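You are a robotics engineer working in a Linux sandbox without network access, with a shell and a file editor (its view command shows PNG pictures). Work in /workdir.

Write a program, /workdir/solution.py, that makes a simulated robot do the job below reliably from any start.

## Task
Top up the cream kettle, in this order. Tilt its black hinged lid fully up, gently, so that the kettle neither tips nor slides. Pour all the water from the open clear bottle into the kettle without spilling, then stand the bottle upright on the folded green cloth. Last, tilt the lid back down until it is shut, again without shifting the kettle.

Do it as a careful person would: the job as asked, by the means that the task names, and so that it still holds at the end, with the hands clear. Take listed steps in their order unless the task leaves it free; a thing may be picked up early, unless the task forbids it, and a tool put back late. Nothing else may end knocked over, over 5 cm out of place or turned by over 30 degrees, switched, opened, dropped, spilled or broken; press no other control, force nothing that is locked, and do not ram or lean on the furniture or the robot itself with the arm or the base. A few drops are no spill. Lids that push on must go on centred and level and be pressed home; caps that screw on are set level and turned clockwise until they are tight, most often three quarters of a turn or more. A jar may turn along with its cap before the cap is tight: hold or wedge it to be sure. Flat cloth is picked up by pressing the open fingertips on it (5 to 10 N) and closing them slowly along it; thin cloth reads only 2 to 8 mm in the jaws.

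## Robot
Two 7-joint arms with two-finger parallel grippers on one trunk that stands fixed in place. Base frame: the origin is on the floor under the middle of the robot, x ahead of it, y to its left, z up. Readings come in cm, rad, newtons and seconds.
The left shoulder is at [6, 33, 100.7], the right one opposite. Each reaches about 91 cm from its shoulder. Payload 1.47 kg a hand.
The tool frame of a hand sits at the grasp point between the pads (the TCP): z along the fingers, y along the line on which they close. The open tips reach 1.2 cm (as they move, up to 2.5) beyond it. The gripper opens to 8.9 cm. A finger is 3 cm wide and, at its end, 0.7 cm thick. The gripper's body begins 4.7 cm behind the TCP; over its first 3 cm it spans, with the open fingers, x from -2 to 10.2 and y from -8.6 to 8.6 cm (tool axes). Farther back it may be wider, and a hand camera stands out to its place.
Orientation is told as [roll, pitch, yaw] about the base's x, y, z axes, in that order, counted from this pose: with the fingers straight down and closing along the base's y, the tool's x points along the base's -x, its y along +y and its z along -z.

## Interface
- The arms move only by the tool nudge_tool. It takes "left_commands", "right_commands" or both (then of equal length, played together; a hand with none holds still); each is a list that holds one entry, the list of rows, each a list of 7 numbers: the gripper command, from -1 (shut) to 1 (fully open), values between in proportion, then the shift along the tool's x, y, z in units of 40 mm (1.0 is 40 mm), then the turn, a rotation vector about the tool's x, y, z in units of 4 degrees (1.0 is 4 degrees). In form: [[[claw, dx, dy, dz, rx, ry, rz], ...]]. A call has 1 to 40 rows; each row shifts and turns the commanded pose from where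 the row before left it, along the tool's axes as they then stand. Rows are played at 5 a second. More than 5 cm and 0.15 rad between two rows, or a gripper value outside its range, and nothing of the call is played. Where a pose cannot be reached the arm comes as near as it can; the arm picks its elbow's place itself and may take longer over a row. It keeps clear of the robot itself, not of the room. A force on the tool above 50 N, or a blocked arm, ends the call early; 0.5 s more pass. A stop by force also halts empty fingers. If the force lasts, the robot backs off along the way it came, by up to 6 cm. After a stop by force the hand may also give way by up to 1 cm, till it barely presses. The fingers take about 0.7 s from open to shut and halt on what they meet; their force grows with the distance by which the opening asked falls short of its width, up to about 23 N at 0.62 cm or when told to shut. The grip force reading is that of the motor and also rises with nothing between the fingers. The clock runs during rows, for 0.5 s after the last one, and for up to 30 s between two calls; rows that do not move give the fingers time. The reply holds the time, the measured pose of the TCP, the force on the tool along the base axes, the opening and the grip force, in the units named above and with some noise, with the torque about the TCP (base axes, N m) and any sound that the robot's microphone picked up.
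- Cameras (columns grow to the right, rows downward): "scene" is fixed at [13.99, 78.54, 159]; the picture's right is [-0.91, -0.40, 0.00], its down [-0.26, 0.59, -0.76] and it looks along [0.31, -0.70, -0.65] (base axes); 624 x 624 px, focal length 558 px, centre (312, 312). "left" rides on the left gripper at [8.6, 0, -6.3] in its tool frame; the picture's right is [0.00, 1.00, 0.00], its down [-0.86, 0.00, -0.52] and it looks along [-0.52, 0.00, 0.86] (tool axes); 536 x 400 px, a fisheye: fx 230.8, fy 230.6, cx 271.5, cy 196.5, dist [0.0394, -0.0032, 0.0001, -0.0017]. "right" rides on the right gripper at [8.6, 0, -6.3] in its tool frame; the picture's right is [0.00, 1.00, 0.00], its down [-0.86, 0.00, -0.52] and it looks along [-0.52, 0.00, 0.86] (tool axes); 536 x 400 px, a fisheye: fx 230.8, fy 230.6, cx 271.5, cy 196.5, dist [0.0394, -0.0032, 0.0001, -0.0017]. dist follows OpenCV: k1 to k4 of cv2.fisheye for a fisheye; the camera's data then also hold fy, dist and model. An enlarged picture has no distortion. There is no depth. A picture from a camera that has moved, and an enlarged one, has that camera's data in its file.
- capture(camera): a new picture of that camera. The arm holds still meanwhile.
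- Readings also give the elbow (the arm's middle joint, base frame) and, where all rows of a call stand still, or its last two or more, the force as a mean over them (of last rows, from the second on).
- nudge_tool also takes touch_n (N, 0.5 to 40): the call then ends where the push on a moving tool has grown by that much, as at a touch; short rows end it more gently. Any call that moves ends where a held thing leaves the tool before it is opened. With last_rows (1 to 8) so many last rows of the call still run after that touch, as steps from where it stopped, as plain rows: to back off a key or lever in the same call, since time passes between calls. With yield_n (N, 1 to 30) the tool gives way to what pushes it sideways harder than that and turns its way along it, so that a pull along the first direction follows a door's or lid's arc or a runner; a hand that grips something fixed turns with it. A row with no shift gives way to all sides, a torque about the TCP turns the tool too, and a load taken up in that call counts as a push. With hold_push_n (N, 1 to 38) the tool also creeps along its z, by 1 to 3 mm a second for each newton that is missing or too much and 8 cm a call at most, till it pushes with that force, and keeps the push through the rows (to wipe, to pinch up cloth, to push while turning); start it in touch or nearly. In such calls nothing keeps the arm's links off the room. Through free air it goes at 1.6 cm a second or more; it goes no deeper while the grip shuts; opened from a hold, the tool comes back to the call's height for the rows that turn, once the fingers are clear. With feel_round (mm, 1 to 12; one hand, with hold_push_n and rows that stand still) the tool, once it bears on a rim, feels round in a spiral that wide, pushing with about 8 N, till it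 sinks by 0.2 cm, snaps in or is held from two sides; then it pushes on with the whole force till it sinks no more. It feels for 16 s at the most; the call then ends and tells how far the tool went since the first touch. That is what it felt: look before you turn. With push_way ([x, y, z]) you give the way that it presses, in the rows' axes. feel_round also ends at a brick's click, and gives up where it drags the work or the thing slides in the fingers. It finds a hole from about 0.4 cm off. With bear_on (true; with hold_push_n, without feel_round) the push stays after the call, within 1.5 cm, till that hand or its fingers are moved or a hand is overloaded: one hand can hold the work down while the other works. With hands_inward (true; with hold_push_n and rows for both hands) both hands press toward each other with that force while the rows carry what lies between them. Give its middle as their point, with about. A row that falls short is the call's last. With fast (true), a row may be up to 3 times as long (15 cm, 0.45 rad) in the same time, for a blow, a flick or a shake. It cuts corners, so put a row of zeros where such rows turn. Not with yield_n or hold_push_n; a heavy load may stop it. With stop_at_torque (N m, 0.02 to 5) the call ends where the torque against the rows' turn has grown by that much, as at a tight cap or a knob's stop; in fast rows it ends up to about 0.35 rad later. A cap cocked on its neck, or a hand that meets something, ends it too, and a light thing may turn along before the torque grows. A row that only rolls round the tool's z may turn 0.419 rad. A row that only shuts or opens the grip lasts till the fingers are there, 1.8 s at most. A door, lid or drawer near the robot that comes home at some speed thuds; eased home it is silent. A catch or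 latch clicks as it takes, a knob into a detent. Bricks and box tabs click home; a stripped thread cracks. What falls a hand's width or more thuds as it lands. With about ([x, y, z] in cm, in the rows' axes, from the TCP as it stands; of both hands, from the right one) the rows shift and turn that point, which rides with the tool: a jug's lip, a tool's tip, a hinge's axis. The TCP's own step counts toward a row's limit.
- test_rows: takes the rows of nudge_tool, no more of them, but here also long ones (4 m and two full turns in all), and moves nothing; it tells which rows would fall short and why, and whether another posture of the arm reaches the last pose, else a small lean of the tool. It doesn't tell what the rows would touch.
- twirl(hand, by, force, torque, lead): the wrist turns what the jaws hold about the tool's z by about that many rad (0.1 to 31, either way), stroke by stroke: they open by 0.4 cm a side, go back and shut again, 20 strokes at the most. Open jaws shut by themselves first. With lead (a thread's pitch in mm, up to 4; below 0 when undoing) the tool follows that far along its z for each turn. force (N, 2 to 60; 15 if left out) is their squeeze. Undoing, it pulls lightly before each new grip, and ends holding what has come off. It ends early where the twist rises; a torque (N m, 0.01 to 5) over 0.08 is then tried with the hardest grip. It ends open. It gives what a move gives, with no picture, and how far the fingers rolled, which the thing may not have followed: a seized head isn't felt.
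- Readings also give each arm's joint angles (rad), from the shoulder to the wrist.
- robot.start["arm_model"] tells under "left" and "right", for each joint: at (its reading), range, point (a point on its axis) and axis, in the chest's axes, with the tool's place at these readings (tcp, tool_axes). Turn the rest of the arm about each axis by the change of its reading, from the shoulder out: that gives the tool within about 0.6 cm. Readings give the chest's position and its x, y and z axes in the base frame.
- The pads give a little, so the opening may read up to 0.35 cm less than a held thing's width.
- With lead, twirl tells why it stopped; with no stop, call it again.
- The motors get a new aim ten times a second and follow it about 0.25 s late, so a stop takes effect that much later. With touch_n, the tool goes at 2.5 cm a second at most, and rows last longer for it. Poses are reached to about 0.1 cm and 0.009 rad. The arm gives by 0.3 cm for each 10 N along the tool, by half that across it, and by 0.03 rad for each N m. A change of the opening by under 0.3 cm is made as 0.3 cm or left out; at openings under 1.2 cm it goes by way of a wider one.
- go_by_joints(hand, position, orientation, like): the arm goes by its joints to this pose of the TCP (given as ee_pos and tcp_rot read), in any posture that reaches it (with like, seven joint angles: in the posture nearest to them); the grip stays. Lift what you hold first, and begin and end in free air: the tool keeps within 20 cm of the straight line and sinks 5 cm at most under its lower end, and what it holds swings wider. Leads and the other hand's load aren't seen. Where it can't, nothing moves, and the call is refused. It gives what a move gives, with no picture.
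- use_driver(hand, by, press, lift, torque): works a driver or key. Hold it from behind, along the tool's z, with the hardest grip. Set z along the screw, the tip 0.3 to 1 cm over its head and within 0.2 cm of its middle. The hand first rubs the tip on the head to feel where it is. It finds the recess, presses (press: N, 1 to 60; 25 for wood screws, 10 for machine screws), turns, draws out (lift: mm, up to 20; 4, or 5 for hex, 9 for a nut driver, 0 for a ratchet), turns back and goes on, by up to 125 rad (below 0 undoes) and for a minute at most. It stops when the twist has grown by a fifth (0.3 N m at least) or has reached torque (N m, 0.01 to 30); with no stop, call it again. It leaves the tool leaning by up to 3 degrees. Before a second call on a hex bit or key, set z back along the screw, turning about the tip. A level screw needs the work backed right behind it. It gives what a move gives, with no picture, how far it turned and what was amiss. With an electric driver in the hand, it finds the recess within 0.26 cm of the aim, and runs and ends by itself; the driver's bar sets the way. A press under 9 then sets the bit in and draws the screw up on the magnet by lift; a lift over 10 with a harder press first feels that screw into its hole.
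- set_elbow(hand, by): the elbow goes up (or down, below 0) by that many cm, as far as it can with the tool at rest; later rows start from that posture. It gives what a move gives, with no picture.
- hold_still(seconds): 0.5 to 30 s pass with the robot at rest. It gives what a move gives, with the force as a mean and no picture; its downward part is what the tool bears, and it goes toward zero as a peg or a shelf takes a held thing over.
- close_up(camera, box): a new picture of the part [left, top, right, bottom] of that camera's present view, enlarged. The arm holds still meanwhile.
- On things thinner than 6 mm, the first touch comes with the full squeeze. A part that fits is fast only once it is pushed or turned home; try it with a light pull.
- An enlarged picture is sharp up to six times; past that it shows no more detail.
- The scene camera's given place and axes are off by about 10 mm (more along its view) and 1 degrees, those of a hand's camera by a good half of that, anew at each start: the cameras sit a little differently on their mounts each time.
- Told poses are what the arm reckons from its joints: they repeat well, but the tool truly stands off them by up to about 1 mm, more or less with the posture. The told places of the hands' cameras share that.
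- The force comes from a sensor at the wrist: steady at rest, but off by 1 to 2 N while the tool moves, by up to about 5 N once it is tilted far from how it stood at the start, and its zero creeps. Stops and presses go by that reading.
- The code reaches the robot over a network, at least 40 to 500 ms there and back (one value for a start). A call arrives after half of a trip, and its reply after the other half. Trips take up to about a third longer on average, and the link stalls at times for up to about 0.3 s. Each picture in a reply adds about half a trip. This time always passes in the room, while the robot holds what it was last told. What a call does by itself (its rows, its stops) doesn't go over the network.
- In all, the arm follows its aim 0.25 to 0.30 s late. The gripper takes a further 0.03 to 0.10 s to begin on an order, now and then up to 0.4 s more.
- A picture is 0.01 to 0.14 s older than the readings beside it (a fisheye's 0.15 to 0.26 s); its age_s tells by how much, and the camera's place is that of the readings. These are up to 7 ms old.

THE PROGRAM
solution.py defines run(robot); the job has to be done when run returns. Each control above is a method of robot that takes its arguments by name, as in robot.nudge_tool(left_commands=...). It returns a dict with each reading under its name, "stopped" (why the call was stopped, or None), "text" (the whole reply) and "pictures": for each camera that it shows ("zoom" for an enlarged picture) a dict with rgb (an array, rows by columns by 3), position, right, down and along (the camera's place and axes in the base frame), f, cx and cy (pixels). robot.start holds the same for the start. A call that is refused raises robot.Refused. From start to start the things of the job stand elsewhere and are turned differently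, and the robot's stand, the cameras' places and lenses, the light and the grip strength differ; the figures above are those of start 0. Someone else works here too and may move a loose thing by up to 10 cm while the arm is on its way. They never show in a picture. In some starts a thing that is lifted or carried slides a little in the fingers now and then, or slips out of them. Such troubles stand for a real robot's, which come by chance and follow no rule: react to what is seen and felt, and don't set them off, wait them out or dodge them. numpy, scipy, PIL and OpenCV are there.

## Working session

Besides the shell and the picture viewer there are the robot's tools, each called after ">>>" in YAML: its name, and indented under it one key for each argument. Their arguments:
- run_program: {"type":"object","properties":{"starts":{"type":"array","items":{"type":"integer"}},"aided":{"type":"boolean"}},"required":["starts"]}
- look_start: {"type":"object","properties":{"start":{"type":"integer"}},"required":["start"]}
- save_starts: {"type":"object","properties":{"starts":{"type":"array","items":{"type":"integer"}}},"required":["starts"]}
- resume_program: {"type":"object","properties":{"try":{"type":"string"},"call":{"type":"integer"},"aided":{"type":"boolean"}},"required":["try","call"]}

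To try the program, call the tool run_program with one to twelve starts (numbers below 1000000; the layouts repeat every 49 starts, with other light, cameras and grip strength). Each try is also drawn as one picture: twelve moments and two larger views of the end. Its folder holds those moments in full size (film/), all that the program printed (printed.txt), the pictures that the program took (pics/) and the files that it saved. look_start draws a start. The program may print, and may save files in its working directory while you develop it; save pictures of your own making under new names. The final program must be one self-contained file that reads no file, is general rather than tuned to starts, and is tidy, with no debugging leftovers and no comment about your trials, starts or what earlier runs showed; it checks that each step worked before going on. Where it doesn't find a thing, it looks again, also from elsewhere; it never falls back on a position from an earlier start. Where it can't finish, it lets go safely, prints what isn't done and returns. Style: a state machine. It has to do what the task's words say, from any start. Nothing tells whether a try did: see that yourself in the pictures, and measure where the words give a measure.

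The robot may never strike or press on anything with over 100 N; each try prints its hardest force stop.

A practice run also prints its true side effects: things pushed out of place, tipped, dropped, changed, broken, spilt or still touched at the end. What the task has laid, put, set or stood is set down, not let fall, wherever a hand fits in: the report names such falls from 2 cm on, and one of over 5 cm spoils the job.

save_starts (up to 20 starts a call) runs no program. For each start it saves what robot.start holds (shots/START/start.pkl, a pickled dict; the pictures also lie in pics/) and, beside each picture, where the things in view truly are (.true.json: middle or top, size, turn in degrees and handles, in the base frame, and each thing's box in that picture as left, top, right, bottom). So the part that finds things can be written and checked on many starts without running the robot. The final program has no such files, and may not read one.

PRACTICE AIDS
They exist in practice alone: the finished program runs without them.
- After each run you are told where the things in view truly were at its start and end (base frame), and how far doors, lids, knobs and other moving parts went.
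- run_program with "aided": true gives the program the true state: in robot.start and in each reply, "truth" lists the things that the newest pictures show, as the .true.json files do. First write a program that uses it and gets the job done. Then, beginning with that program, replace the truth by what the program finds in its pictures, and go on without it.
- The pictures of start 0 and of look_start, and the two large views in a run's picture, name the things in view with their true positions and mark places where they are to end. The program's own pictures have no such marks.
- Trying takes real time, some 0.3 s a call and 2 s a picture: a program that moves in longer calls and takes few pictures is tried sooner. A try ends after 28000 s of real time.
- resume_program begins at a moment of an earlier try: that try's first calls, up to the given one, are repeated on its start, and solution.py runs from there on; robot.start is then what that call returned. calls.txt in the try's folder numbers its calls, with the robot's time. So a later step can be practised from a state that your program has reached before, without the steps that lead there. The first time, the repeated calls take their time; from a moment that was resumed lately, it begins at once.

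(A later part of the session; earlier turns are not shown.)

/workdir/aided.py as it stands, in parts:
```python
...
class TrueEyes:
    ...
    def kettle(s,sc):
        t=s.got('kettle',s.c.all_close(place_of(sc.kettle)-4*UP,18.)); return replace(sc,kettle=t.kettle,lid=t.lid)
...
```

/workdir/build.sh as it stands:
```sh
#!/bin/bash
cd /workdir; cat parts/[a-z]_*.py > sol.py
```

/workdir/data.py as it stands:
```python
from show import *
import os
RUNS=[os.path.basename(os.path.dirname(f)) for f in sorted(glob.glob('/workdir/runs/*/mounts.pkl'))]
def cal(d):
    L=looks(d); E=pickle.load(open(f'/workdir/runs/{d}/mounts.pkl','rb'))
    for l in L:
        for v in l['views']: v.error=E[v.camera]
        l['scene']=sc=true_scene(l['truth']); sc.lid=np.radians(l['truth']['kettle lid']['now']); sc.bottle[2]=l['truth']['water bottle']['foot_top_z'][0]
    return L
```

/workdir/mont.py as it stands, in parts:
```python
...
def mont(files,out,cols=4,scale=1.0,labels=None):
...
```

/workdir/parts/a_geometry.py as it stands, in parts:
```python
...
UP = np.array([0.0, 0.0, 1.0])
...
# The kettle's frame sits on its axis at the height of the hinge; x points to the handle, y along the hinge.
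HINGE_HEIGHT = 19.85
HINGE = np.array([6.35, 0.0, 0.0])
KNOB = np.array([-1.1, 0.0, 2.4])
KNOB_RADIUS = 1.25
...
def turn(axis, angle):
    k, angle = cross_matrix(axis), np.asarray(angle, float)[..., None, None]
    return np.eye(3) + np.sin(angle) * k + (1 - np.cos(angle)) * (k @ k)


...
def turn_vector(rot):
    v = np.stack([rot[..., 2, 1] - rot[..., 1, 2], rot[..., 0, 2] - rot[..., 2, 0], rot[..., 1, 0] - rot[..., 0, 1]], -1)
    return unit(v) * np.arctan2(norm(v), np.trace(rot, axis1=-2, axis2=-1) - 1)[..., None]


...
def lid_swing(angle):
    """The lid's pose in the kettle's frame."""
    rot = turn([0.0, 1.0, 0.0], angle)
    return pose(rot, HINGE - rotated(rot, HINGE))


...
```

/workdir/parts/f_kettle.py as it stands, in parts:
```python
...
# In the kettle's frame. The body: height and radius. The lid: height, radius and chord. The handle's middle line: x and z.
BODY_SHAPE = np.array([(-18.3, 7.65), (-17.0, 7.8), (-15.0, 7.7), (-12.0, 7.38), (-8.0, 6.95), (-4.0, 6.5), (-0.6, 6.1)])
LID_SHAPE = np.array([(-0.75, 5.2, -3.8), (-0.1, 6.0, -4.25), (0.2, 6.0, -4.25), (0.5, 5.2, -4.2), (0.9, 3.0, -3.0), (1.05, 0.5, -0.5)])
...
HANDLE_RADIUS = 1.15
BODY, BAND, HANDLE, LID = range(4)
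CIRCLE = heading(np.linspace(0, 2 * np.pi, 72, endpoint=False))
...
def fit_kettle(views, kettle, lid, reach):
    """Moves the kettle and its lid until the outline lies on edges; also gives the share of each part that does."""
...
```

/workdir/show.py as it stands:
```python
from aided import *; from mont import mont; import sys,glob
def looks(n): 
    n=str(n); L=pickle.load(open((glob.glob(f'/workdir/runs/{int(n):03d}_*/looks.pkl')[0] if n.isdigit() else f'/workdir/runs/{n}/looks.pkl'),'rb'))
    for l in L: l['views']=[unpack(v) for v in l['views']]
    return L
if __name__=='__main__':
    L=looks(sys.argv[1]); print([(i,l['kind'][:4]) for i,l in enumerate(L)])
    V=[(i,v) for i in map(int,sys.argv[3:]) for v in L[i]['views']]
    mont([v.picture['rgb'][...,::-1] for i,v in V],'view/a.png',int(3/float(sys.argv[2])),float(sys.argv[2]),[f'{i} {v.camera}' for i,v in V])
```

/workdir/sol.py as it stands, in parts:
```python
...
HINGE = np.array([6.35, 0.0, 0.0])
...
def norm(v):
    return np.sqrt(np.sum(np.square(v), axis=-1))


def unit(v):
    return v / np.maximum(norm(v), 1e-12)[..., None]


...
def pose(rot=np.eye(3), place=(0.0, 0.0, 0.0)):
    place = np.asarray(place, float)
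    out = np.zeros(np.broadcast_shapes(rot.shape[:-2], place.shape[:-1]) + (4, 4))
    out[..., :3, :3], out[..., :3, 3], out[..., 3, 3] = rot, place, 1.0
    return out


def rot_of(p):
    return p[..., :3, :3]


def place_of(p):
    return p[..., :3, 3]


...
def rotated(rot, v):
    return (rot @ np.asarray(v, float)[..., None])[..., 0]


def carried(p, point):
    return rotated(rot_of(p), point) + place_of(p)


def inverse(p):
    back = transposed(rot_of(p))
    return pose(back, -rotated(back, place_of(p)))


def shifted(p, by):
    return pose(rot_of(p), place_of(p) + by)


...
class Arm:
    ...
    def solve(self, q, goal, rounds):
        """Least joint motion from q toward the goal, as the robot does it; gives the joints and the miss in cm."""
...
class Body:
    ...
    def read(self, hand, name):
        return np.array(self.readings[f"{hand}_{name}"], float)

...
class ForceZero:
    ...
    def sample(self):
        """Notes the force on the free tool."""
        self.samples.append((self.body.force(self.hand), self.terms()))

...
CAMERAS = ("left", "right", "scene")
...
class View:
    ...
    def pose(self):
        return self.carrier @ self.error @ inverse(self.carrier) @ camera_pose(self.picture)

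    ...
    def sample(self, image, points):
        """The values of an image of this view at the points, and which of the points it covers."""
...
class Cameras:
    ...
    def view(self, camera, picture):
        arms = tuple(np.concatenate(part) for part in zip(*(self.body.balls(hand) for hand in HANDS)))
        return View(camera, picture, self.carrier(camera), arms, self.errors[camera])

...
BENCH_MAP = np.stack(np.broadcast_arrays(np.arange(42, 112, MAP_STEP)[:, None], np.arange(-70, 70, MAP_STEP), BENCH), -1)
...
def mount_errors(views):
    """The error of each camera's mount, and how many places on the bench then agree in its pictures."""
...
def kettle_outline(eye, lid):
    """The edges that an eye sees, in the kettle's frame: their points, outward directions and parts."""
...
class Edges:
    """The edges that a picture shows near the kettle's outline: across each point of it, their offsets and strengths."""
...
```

View /workdir/view/a.png

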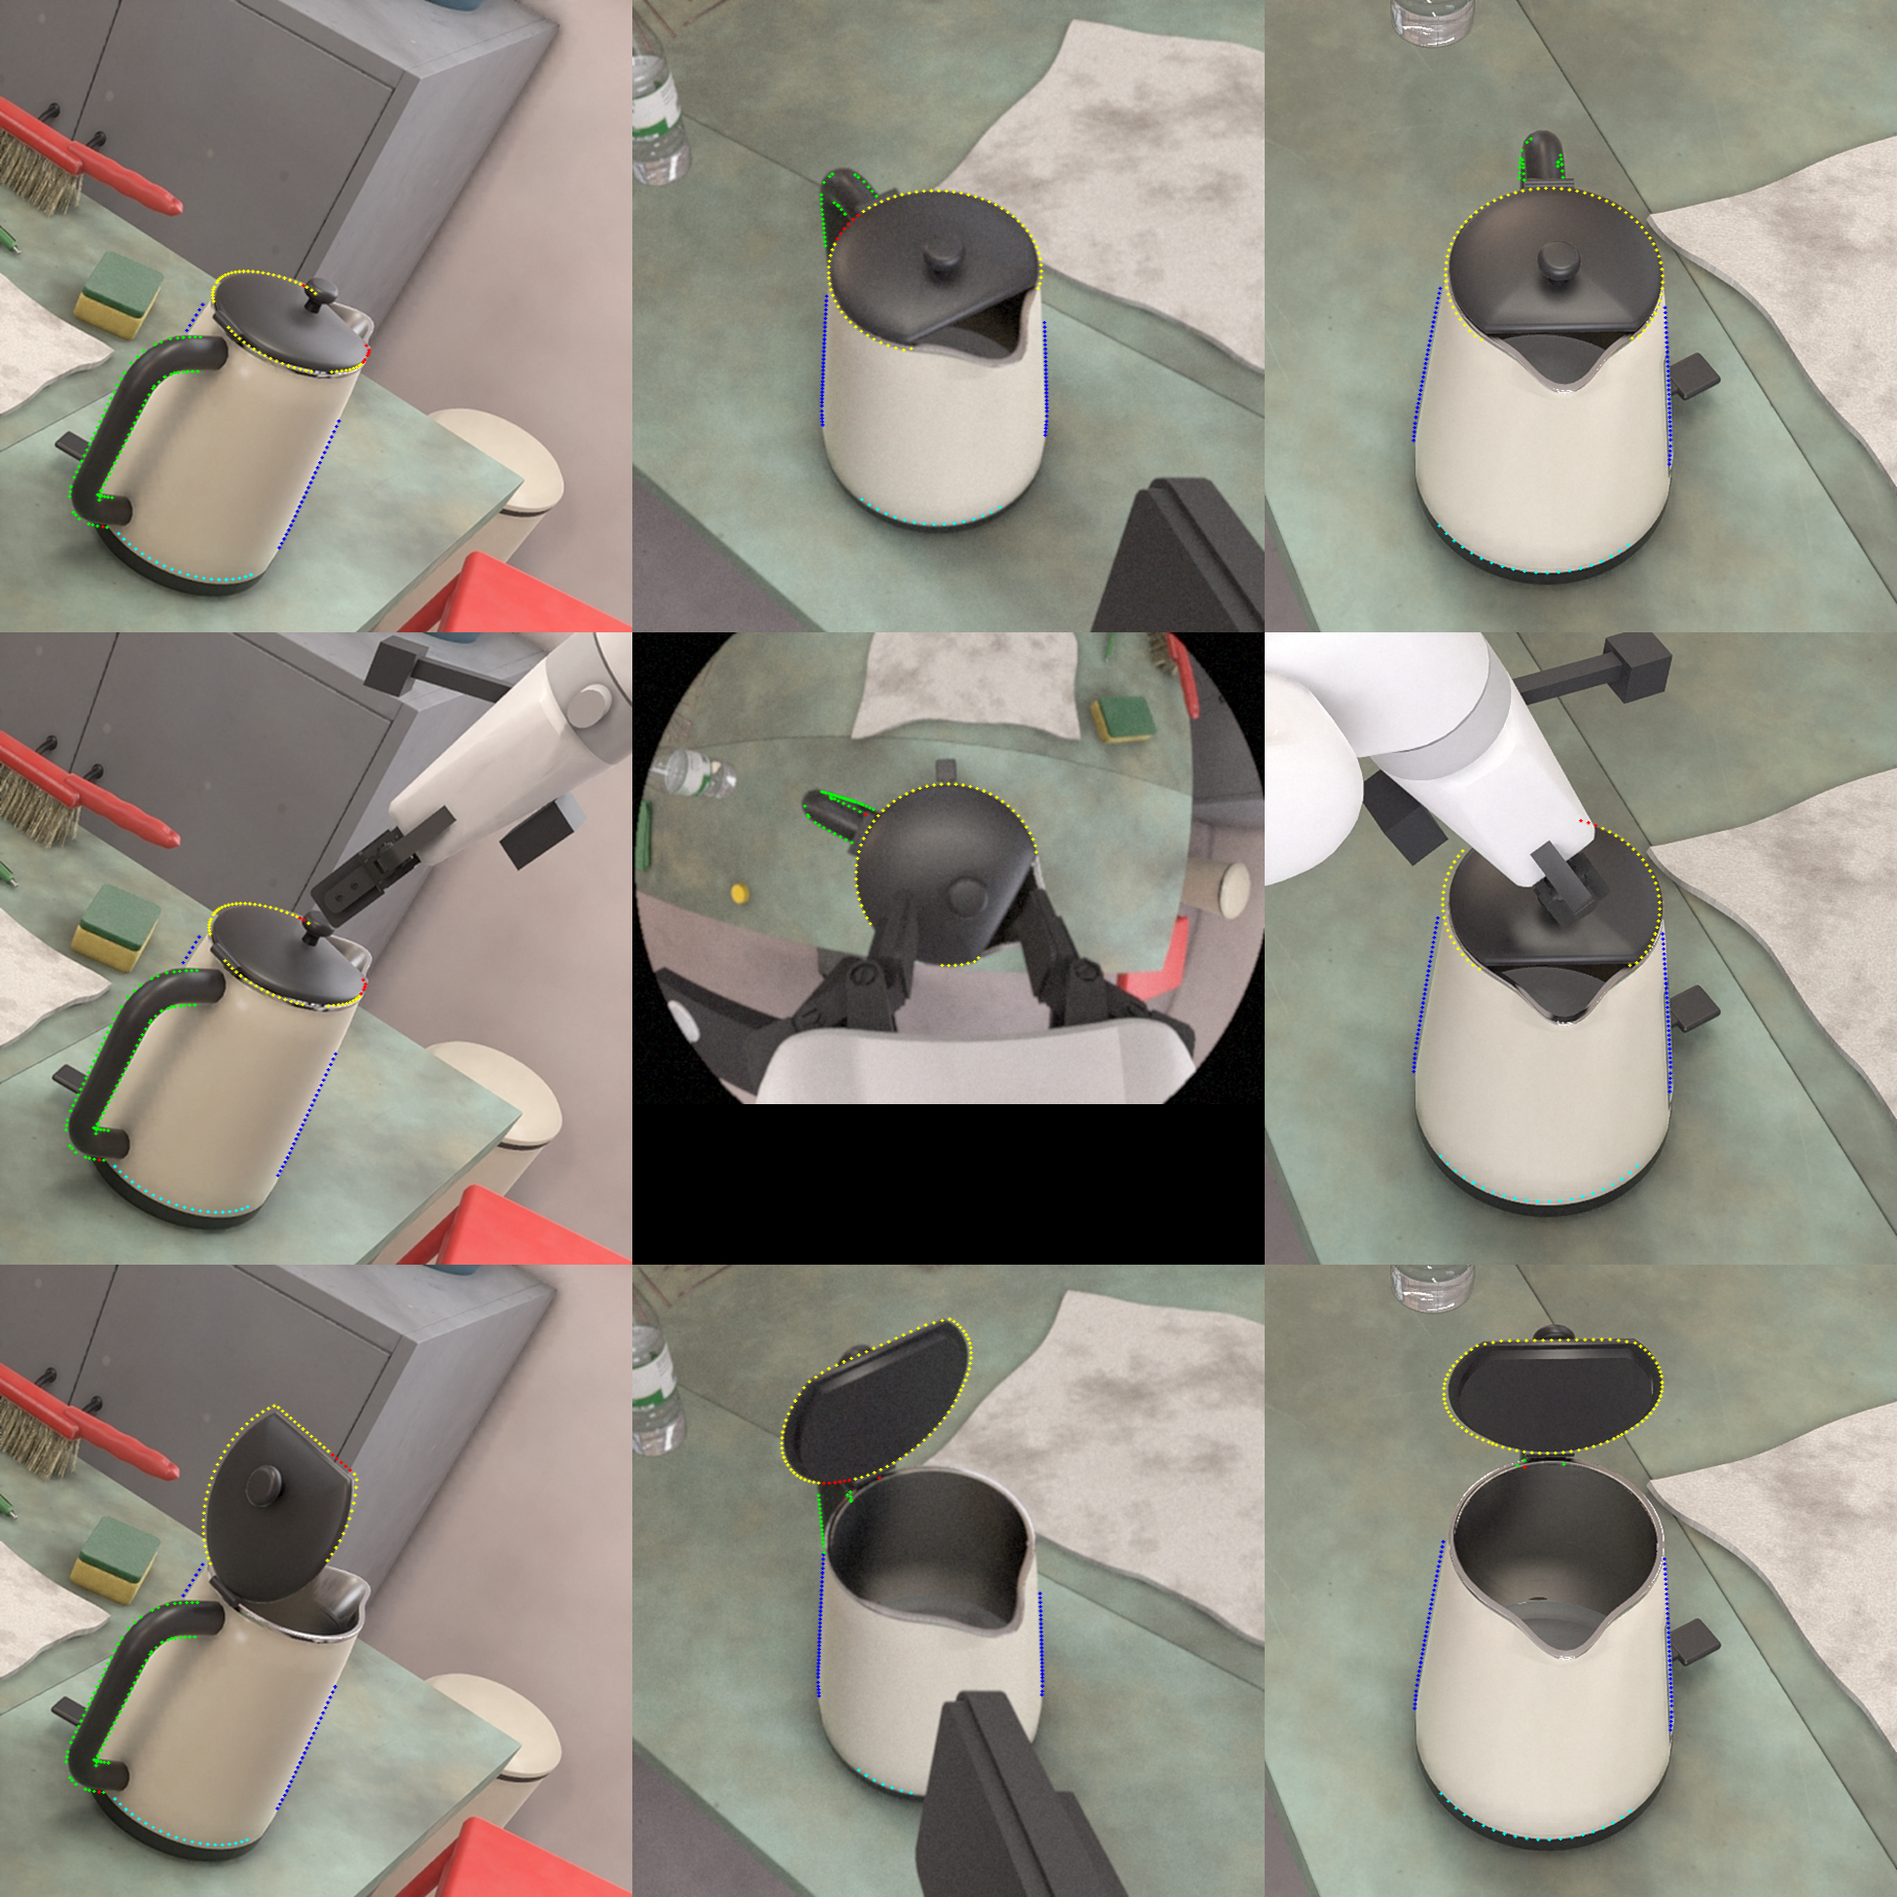

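```bash
cd /workdir; cat > tshape.py <<'E'
from data import *
import sol
items=[]
for d in RUNS:
    L=cal(d); seen=set()
    for i,l in enumerate(L):
        if l['kind']!='kettle' or l['truth']['kettle']['tilt']>0: continue
        for v in l['views']:
            key=(v.camera,l['scene'].lid>0.5,tuple(np.round(place_of(v.pose)/5)))
            if key in seen: continue
            seen.add(key); items.append([v,l['scene'].kettle@pose(np.eye(3),HINGE),l['scene'].lid,np.zeros(3)])
print(len(items))
A=[sol.BODY_SHAPE,sol.LID_SHAPE,sol.HANDLE_LINE]
def get(): return np.concatenate([[sol.HINGE[0],sol.HANDLE_RADIUS]]+[a.ravel() for a in A])
def put(x):
    sol.HINGE[0]=x[0]; sol.HANDLE_RADIUS=x[1]; k=2
    for a in A: a[:]=x[k:k+a.size].reshape(a.shape); k+=a.size
x0=get(); x=x0.copy()
prior=np.concatenate([[0.5,0.3],np.array([[0.3,0.3]]+[[0.001,0.3]]*(len(A[0])-1)).ravel(),np.full(A[1].size,0.15),np.full(A[2].size,0.15)])
free=np.nonzero(prior>0.01)[0]
def frame(it): return shifted(it[1]@pose(np.eye(3),-sol.HINGE),it[3])
def resid(it,M,parts,N0):
    K=frame(it); eye=carried(inverse(K),place_of(it[0].pose)); P,N,pa=kettle_outline(eye,it[2]); m=carried(inverse(K),M)
    if not len(P): return np.zeros(len(M))
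    dirs=unit(m-eye); dP=unit(P-eye); dd=norm(dirs[:,None]-dP)+(parts[:,None]!=pa)*9+((rotated(rot_of(K).T,N0)@N.T)<0.9)*9; j=dd.argmin(1)
    q=eye+dirs*norm(P[j]-eye)[:,None]; return np.where(dd.min(1)*norm(eye)<0.8,np.sum((q-P[j])*N[j],-1),np.nan)
for rnd,w in enumerate((0.25,0.15,0.1,0.08)):
    H=np.diag(1/prior[free]**2); g=(x0-x)[free]/prior[free]**2; res={p:[] for p in range(4)}; back=[]
    for it in items:
        K=frame(it); e=Edges(it[0],K,it[2],0.7)
        if len(e.points)<40: continue
        t=np.zeros(3)
        for ww in np.geomspace(0.3 if rnd==0 else w,w,4):
            sh=e.strengths*np.exp(-0.5*((e.offsets-(e.outward@t)[:,None])/ww)**2); f=sh.sum(1); aim=sh@e.offsets/(f+1e-9); W=f/(f+0.2)
            t=np.linalg.solve(e.outward.T*W@e.outward+np.eye(3),e.outward.T@(W*aim))
        ok=f>0.15; M=carried(K,e.points+e.outward*aim[:,None])[ok]; parts=e.parts[ok]; N0=rotated(rot_of(K),e.outward[ok])
        if ok.sum()<30: continue
        r=resid(it,M,parts,N0); J=np.zeros((len(r),len(free)))
        for c,k in enumerate(free):
            y=x.copy(); y[k]+=0.04; put(y); J[:,c]=(resid(it,M,parts,N0)-r)/0.04
        put(x); good=np.isfinite(r)&np.isfinite(J).all(1)&(np.abs(np.nan_to_num(J)).max(1)<2.5); r=r[good];J=J[good];B=-N0[good];W=W[ok][good]/0.15**2
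        sv=np.eye(3)/(0.08+0.001*norm(carried(inverse(K),place_of(it[0].pose))))**2
        C=np.linalg.inv(B.T*W@B+sv); BJ=B.T*W@J; br=B.T@(W*r)+sv@it[3]
        H+=J.T*W@J-BJ.T@C@BJ; g-=J.T@(W*r)-BJ.T@C@br; back.append((it,C,BJ,br))
        for p in range(4): res[p]+=list((r-B@(C@br))[parts[good]==p])
    dx=np.linalg.solve(H,g); x[free]+=dx; put(x)
    for it,C,BJ,br in back: it[3]=it[3]-C@(br+BJ@dx)
    print(rnd,[(round(np.mean(v),3).item(),round(np.std(v),3).item()) for v in res.values()],np.abs(dx).max())
print(x[:2]); 
for a in A: print(np.round(a,2).tolist())
for c in CAMERAS: 
    T=np.array([it[3] for it in items if it[0].camera==c]); print(c,np.round(T.mean(0),2),np.round(T.std(0),2),np.round(norm(T).max(),2))
E
time python tshape.py
```

```text
94
0 [(-0.049, 0.091), (0.141, 0.087), (-0.035, 0.135), (-0.072, 0.113)] 0.341178219607971
1 [(-0.032, 0.064), (0.031, 0.038), (-0.002, 0.08), (-0.027, 0.076)] 0.12923325851695452
2 [(-0.029, 0.057), (0.012, 0.039), (0.005, 0.062), (-0.011, 0.063)] 0.08388117169616828
3 [(-0.027, 0.05), (0.011, 0.037), (0.003, 0.055), (-0.008, 0.058)] 0.09901964432500074
[6.16878975 1.11230099]
[[-18.28, 7.87], [-17.0, 7.83], [-15.0, 7.64], [-12.0, 7.31], [-8.0, 6.87], [-4.0, 6.4], [-0.6, 5.92]]
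[[-0.69, 5.29, -3.74], [-0.02, 5.92, -4.12], [0.1, 5.91, -4.17], [0.4, 5.29, -3.91], [0.76, 3.04, -3.0], [0.89, 0.5, -0.5]]
[[7.27, -2.1], [8.64, -1.94], [9.96, -1.95], [11.17, -2.54], [12.04, -3.64], [12.24, -5.14], [12.38, -8.0], [12.57, -11.03], [12.61, -13.34], [12.01, -14.58], [10.96, -15.4], [9.76, -15.76], [8.67, -16.06]]
left [-0.16  0.02 -0.12] [0.18 0.13 0.15] 0.66
right [-0.04 -0.02 -0.07] [0.11 0.12 0.11] 0.44
scene [ 0.01  0.05 -0.06] [0.12 0.16 0.2 ] 0.47
real	2m8.956s
user	2m8.468s
sys	0m0.588s
```

```bash
cd /workdir; python - <<'E'
p='/workdir/parts/f_kettle.py'; s=open(p).read()
a=s.index('BODY_SHAPE = '); b=s.index('BODY, BAND')
s=s[:a]+'''BODY_SHAPE = np.array([(-18.32, 7.85), (-17.0, 7.83), (-15.0, 7.64), (-12.0, 7.31), (-8.0, 6.86), (-4.0, 6.38), (-0.6, 5.95)])
LID_SHAPE = np.array([(-0.72, 5.3, -3.75), (-0.06, 5.92, -4.15), (0.08, 5.92, -4.15), (0.37, 5.3, -3.9), (0.73, 3.0, -3.0),
                      (0.86, 0.5, -0.5)])
HANDLE_LINE = np.array([(7.3, -2.1), (8.6, -2.0), (9.96, -2.0), (11.17, -2.58), (12.02, -3.68), (12.24, -5.2), (12.39, -8.0),
                        (12.55, -11.0), (12.61, -13.4), (12.03, -14.6), (10.96, -15.43), (9.76, -15.8), (8.7, -16.1)])
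HANDLE_RADIUS = 1.11
'''+s[b:]
open(p,'w').write(s)
p='/workdir/parts/a_geometry.py'; s=open(p).read()
s=s.replace("HINGE_HEIGHT = 19.85","HINGE_HEIGHT = 19.87").replace("HINGE = np.array([6.35, 0.0, 0.0])","HINGE = np.array([6.17, 0.0, 0.0])").replace("KNOB = np.array([-1.1, 0.0, 2.4])","KNOB = np.array([-1.28, 0.0, 2.36])")
open(p,'w').write(s)
E
./build.sh; cat > tk2.py <<'E'
from data import *
rng=np.random.default_rng(0); allE=[]
def knob(K,lid): return carried(K@lid_swing(lid),KNOB)
for d in RUNS:
    L=cal(d); line=[]
    for i,l in enumerate(L):
        if l['kind']!='kettle': continue
        sc=l['scene']; K0=sc.kettle@pose(turn(UP,rng.normal(0,0.04)),rng.normal(0,0.3,3)*[1,1,0])
        K,lid,q=fit_kettle(l['views'],K0,sc.lid,1.2); dK=inverse(sc.kettle)@K
        e=knob(K,lid)-l['truth']['kettle lid']['handles'][0]; h=carried(K,HINGE)-l['truth']['kettle lid']['pivot']
        near=min(norm(place_of(v.pose)-place_of(K)) for v in l['views'])
        allE.append((near,*rotated(rot_of(K).T,e),*rotated(rot_of(K).T,h),D(turn_vector(rot_of(dK)))[2],D(lid-sc.lid),sc.lid>0.5,*q))
        if '-v' in sys.argv: print(d[4:],i,round(near),'knob',np.round(e,2),'hinge',np.round(h,2),np.round(D(turn_vector(rot_of(dK))),1),l['truth']['kettle']['tilt'],'lid',round(D(sc.lid)),np.round(D(lid-sc.lid),1),np.round(q,2))
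A=np.array(allE); np.set_printoptions(suppress=True,precision=2,linewidth=170)
for nm,m in (('near shut',(A[:,0]<25)&(A[:,9]==0)),('near open',(A[:,0]<25)&(A[:,9]==1)),('far shut',(A[:,0]>=25)&(A[:,9]==0)),('far open',(A[:,0]>=25)&(A[:,9]==1))):
    print(nm,m.sum(),'\n mean',A[m,1:9].mean(0),A[m,10:].mean(0),'\n std ',A[m,1:9].std(0),A[m,10:].min(0),'\n max ',np.abs(A[m,1:9]).max(0))
E
time python tk2.py
```

```text
near shut 18 
 mean [-0.04  0.02 -0.09  0.01  0.01 -0.1  -0.01 -0.37] [0.85 0.91 0.9  0.83] 
 std  [0.09 0.12 0.11 0.09 0.12 0.07 0.36 0.7 ] [0.61 0.46 0.68 0.69] 
 max  [0.21 0.24 0.26 0.17 0.24 0.2  0.79 2.11]
near open 20 
 mean [-0.03  0.   -0.14 -0.01 -0.   -0.14 -0.12 -0.33] [0.8  0.91 0.86 0.83] 
 std  [0.19 0.13 0.1  0.17 0.1  0.1  0.44 1.19] [0.52 0.   0.2  0.61] 
 max  [0.46 0.24 0.35 0.37 0.2  0.35 0.98 2.91]
far shut 26 
 mean [-0.15  0.   -0.23 -0.07  0.   -0.14  0.02 -1.01] [0.88 0.98 0.91 0.86] 
 std  [0.13 0.15 0.13 0.12 0.13 0.05 0.39 1.04] [0.69 0.88 0.63 0.71] 
 max  [0.39 0.4  0.55 0.31 0.28 0.23 0.71 3.2 ]
far open 52 
 mean [-0.06 -0.   -0.18 -0.05 -0.01 -0.18 -0.06 -0.21] [0.84 0.95 0.89 0.86] 
 std  [0.17 0.18 0.07 0.13 0.15 0.07 0.36 0.83] [0.5  0.64 0.2  0.67] 
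 max  [0.43 0.38 0.35 0.32 0.37 0.32 1.64 1.96]
real	0m24.498s
user	0m24.077s
sys	0m0.480s
```

```bash
cd /workdir; cat > tcal2.py <<'E'
from data import *
import sol
def shift_of(v,K,lid):
    e=Edges(v,K,lid,0.9); t=np.zeros(3)
    if len(e.points)<60: return None
    for ww in np.geomspace(0.4,0.08,8):
        sh=e.strengths*np.exp(-0.5*((e.offsets-(e.outward@t)[:,None])/ww)**2); f=sh.sum(1); aim=sh@e.offsets/(f+1e-9); W=f/(f+0.2)
        t=np.linalg.solve(e.outward.T*W@e.outward+2*np.eye(3),e.outward.T@(W*aim))
    return rotated(rot_of(K),t)
g0=sol.bench_grain
def g1(view):
    c,covered=view.sample(view.smooth,BENCH_MAP); c=cv2.GaussianBlur(c,(0,0),2.0)+5
    l=np.log(c); f=np.stack([l.mean(-1),l[...,1]-l[...,0]],-1); m=np.median(f[covered],0)
    bad=(f[...,0]>m[0]+0.35)&(f[...,1]<m[1]-0.02)
    return np.where(bad,np.nan,g0(view)).astype(np.float32)
var=sys.argv[1]
if 'm' in var: sol.bench_grain=g1
R=[]
for d in RUNS:
    L=cal(d); V=L[0]['views']
    if 'w' in var: V=V+[v for l in L if l['kind'] in('kettle',) for v in l['views'] if 'dist' in v.picture][:2]
    E,n=mount_errors(V); seen=set(); r=[]
    for l in L:
        if l['kind']!='kettle' or l['truth']['kettle']['tilt']>0: continue
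        for v in l['views']:
            key=(v.camera,tuple(np.round(place_of(v.pose)/5)))
            if key in seen: continue
            seen.add(key); v.error=E[v.camera]; t=shift_of(v,l['scene'].kettle,l['scene'].lid)
            if t is not None: R.append((CAMERAS.index(v.camera),norm(place_of(v.pose)-place_of(l['scene'].kettle)),*t))
R=np.array(R); np.set_printoptions(suppress=True,precision=2)
print(var)
for nm,m in (('near',R[:,1]<32),('left',(R[:,0]==0)&(R[:,1]>32)),('right',(R[:,0]==1)&(R[:,1]>32)),('scene',R[:,0]==2)): print(nm,m.sum(),R[m,2:].mean(0),R[m,2:].std(0),np.round(norm(R[m,2:]).max(),2))
E
export OMP_NUM_THREADS=1; python tcal2.py - > o0.txt & python tcal2.py m > o1.txt; wait; cat o0.txt o1.txt
```

```text
-
near 42 [-0.03  0.02 -0.07] [0.13 0.11 0.1 ] 0.46
left 9 [-0.19 -0.02 -0.14] [0.18 0.07 0.1 ] 0.54
right 9 [-0.03 -0.07 -0.15] [0.09 0.12 0.06] 0.29
scene 7 [ 0.01  0.07 -0.09] [0.12 0.14 0.11] 0.41
m
near 42 [-0.01  0.01 -0.04] [0.11 0.11 0.1 ] 0.37
left 9 [-0.21 -0.03 -0.08] [0.14 0.08 0.07] 0.46
right 9 [-0.02 -0.09 -0.14] [0.09 0.13 0.07] 0.31
scene 7 [ 0.    0.07 -0.09] [0.07 0.11 0.1 ] 0.4
```

```bash
cd /workdir; cat > t4.py <<'E'
from data import *
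ims=[];lab=[]
for d in RUNS:
    L=cal(d); l=[l for l in L if l['kind']=='bottle'][0]; w=[l for l in L if l['kind']=='wide'][0]
    for v in l['views']+w['views']:
        c=l['scene'].bottle+19*UP; a=unit(c-place_of(v.pose)); r=unit(np.cross(a,UP)); u=np.cross(r,a)
        xs,zs=np.meshgrid(np.arange(-3.5,3.5,0.035),np.arange(3.5,-3.5,-0.035)); P=c+xs[...,None]*r+zs[...,None]*u
        im=np.ascontiguousarray(v.sample(v.picture['rgb'],P)[0][...,::-1])
        for p in CIRCLE[::4]*1.55: cv2.circle(im,(int(100+p@r/0.035),int(100-p@u/0.035)),1,(0,0,255),-1)
        ims.append(im); lab.append(d[9:]+v.camera[0])
mont(ims,'view/a.png',9,1.0,lab)
E
python t4.py
```

```text
(no output)
```

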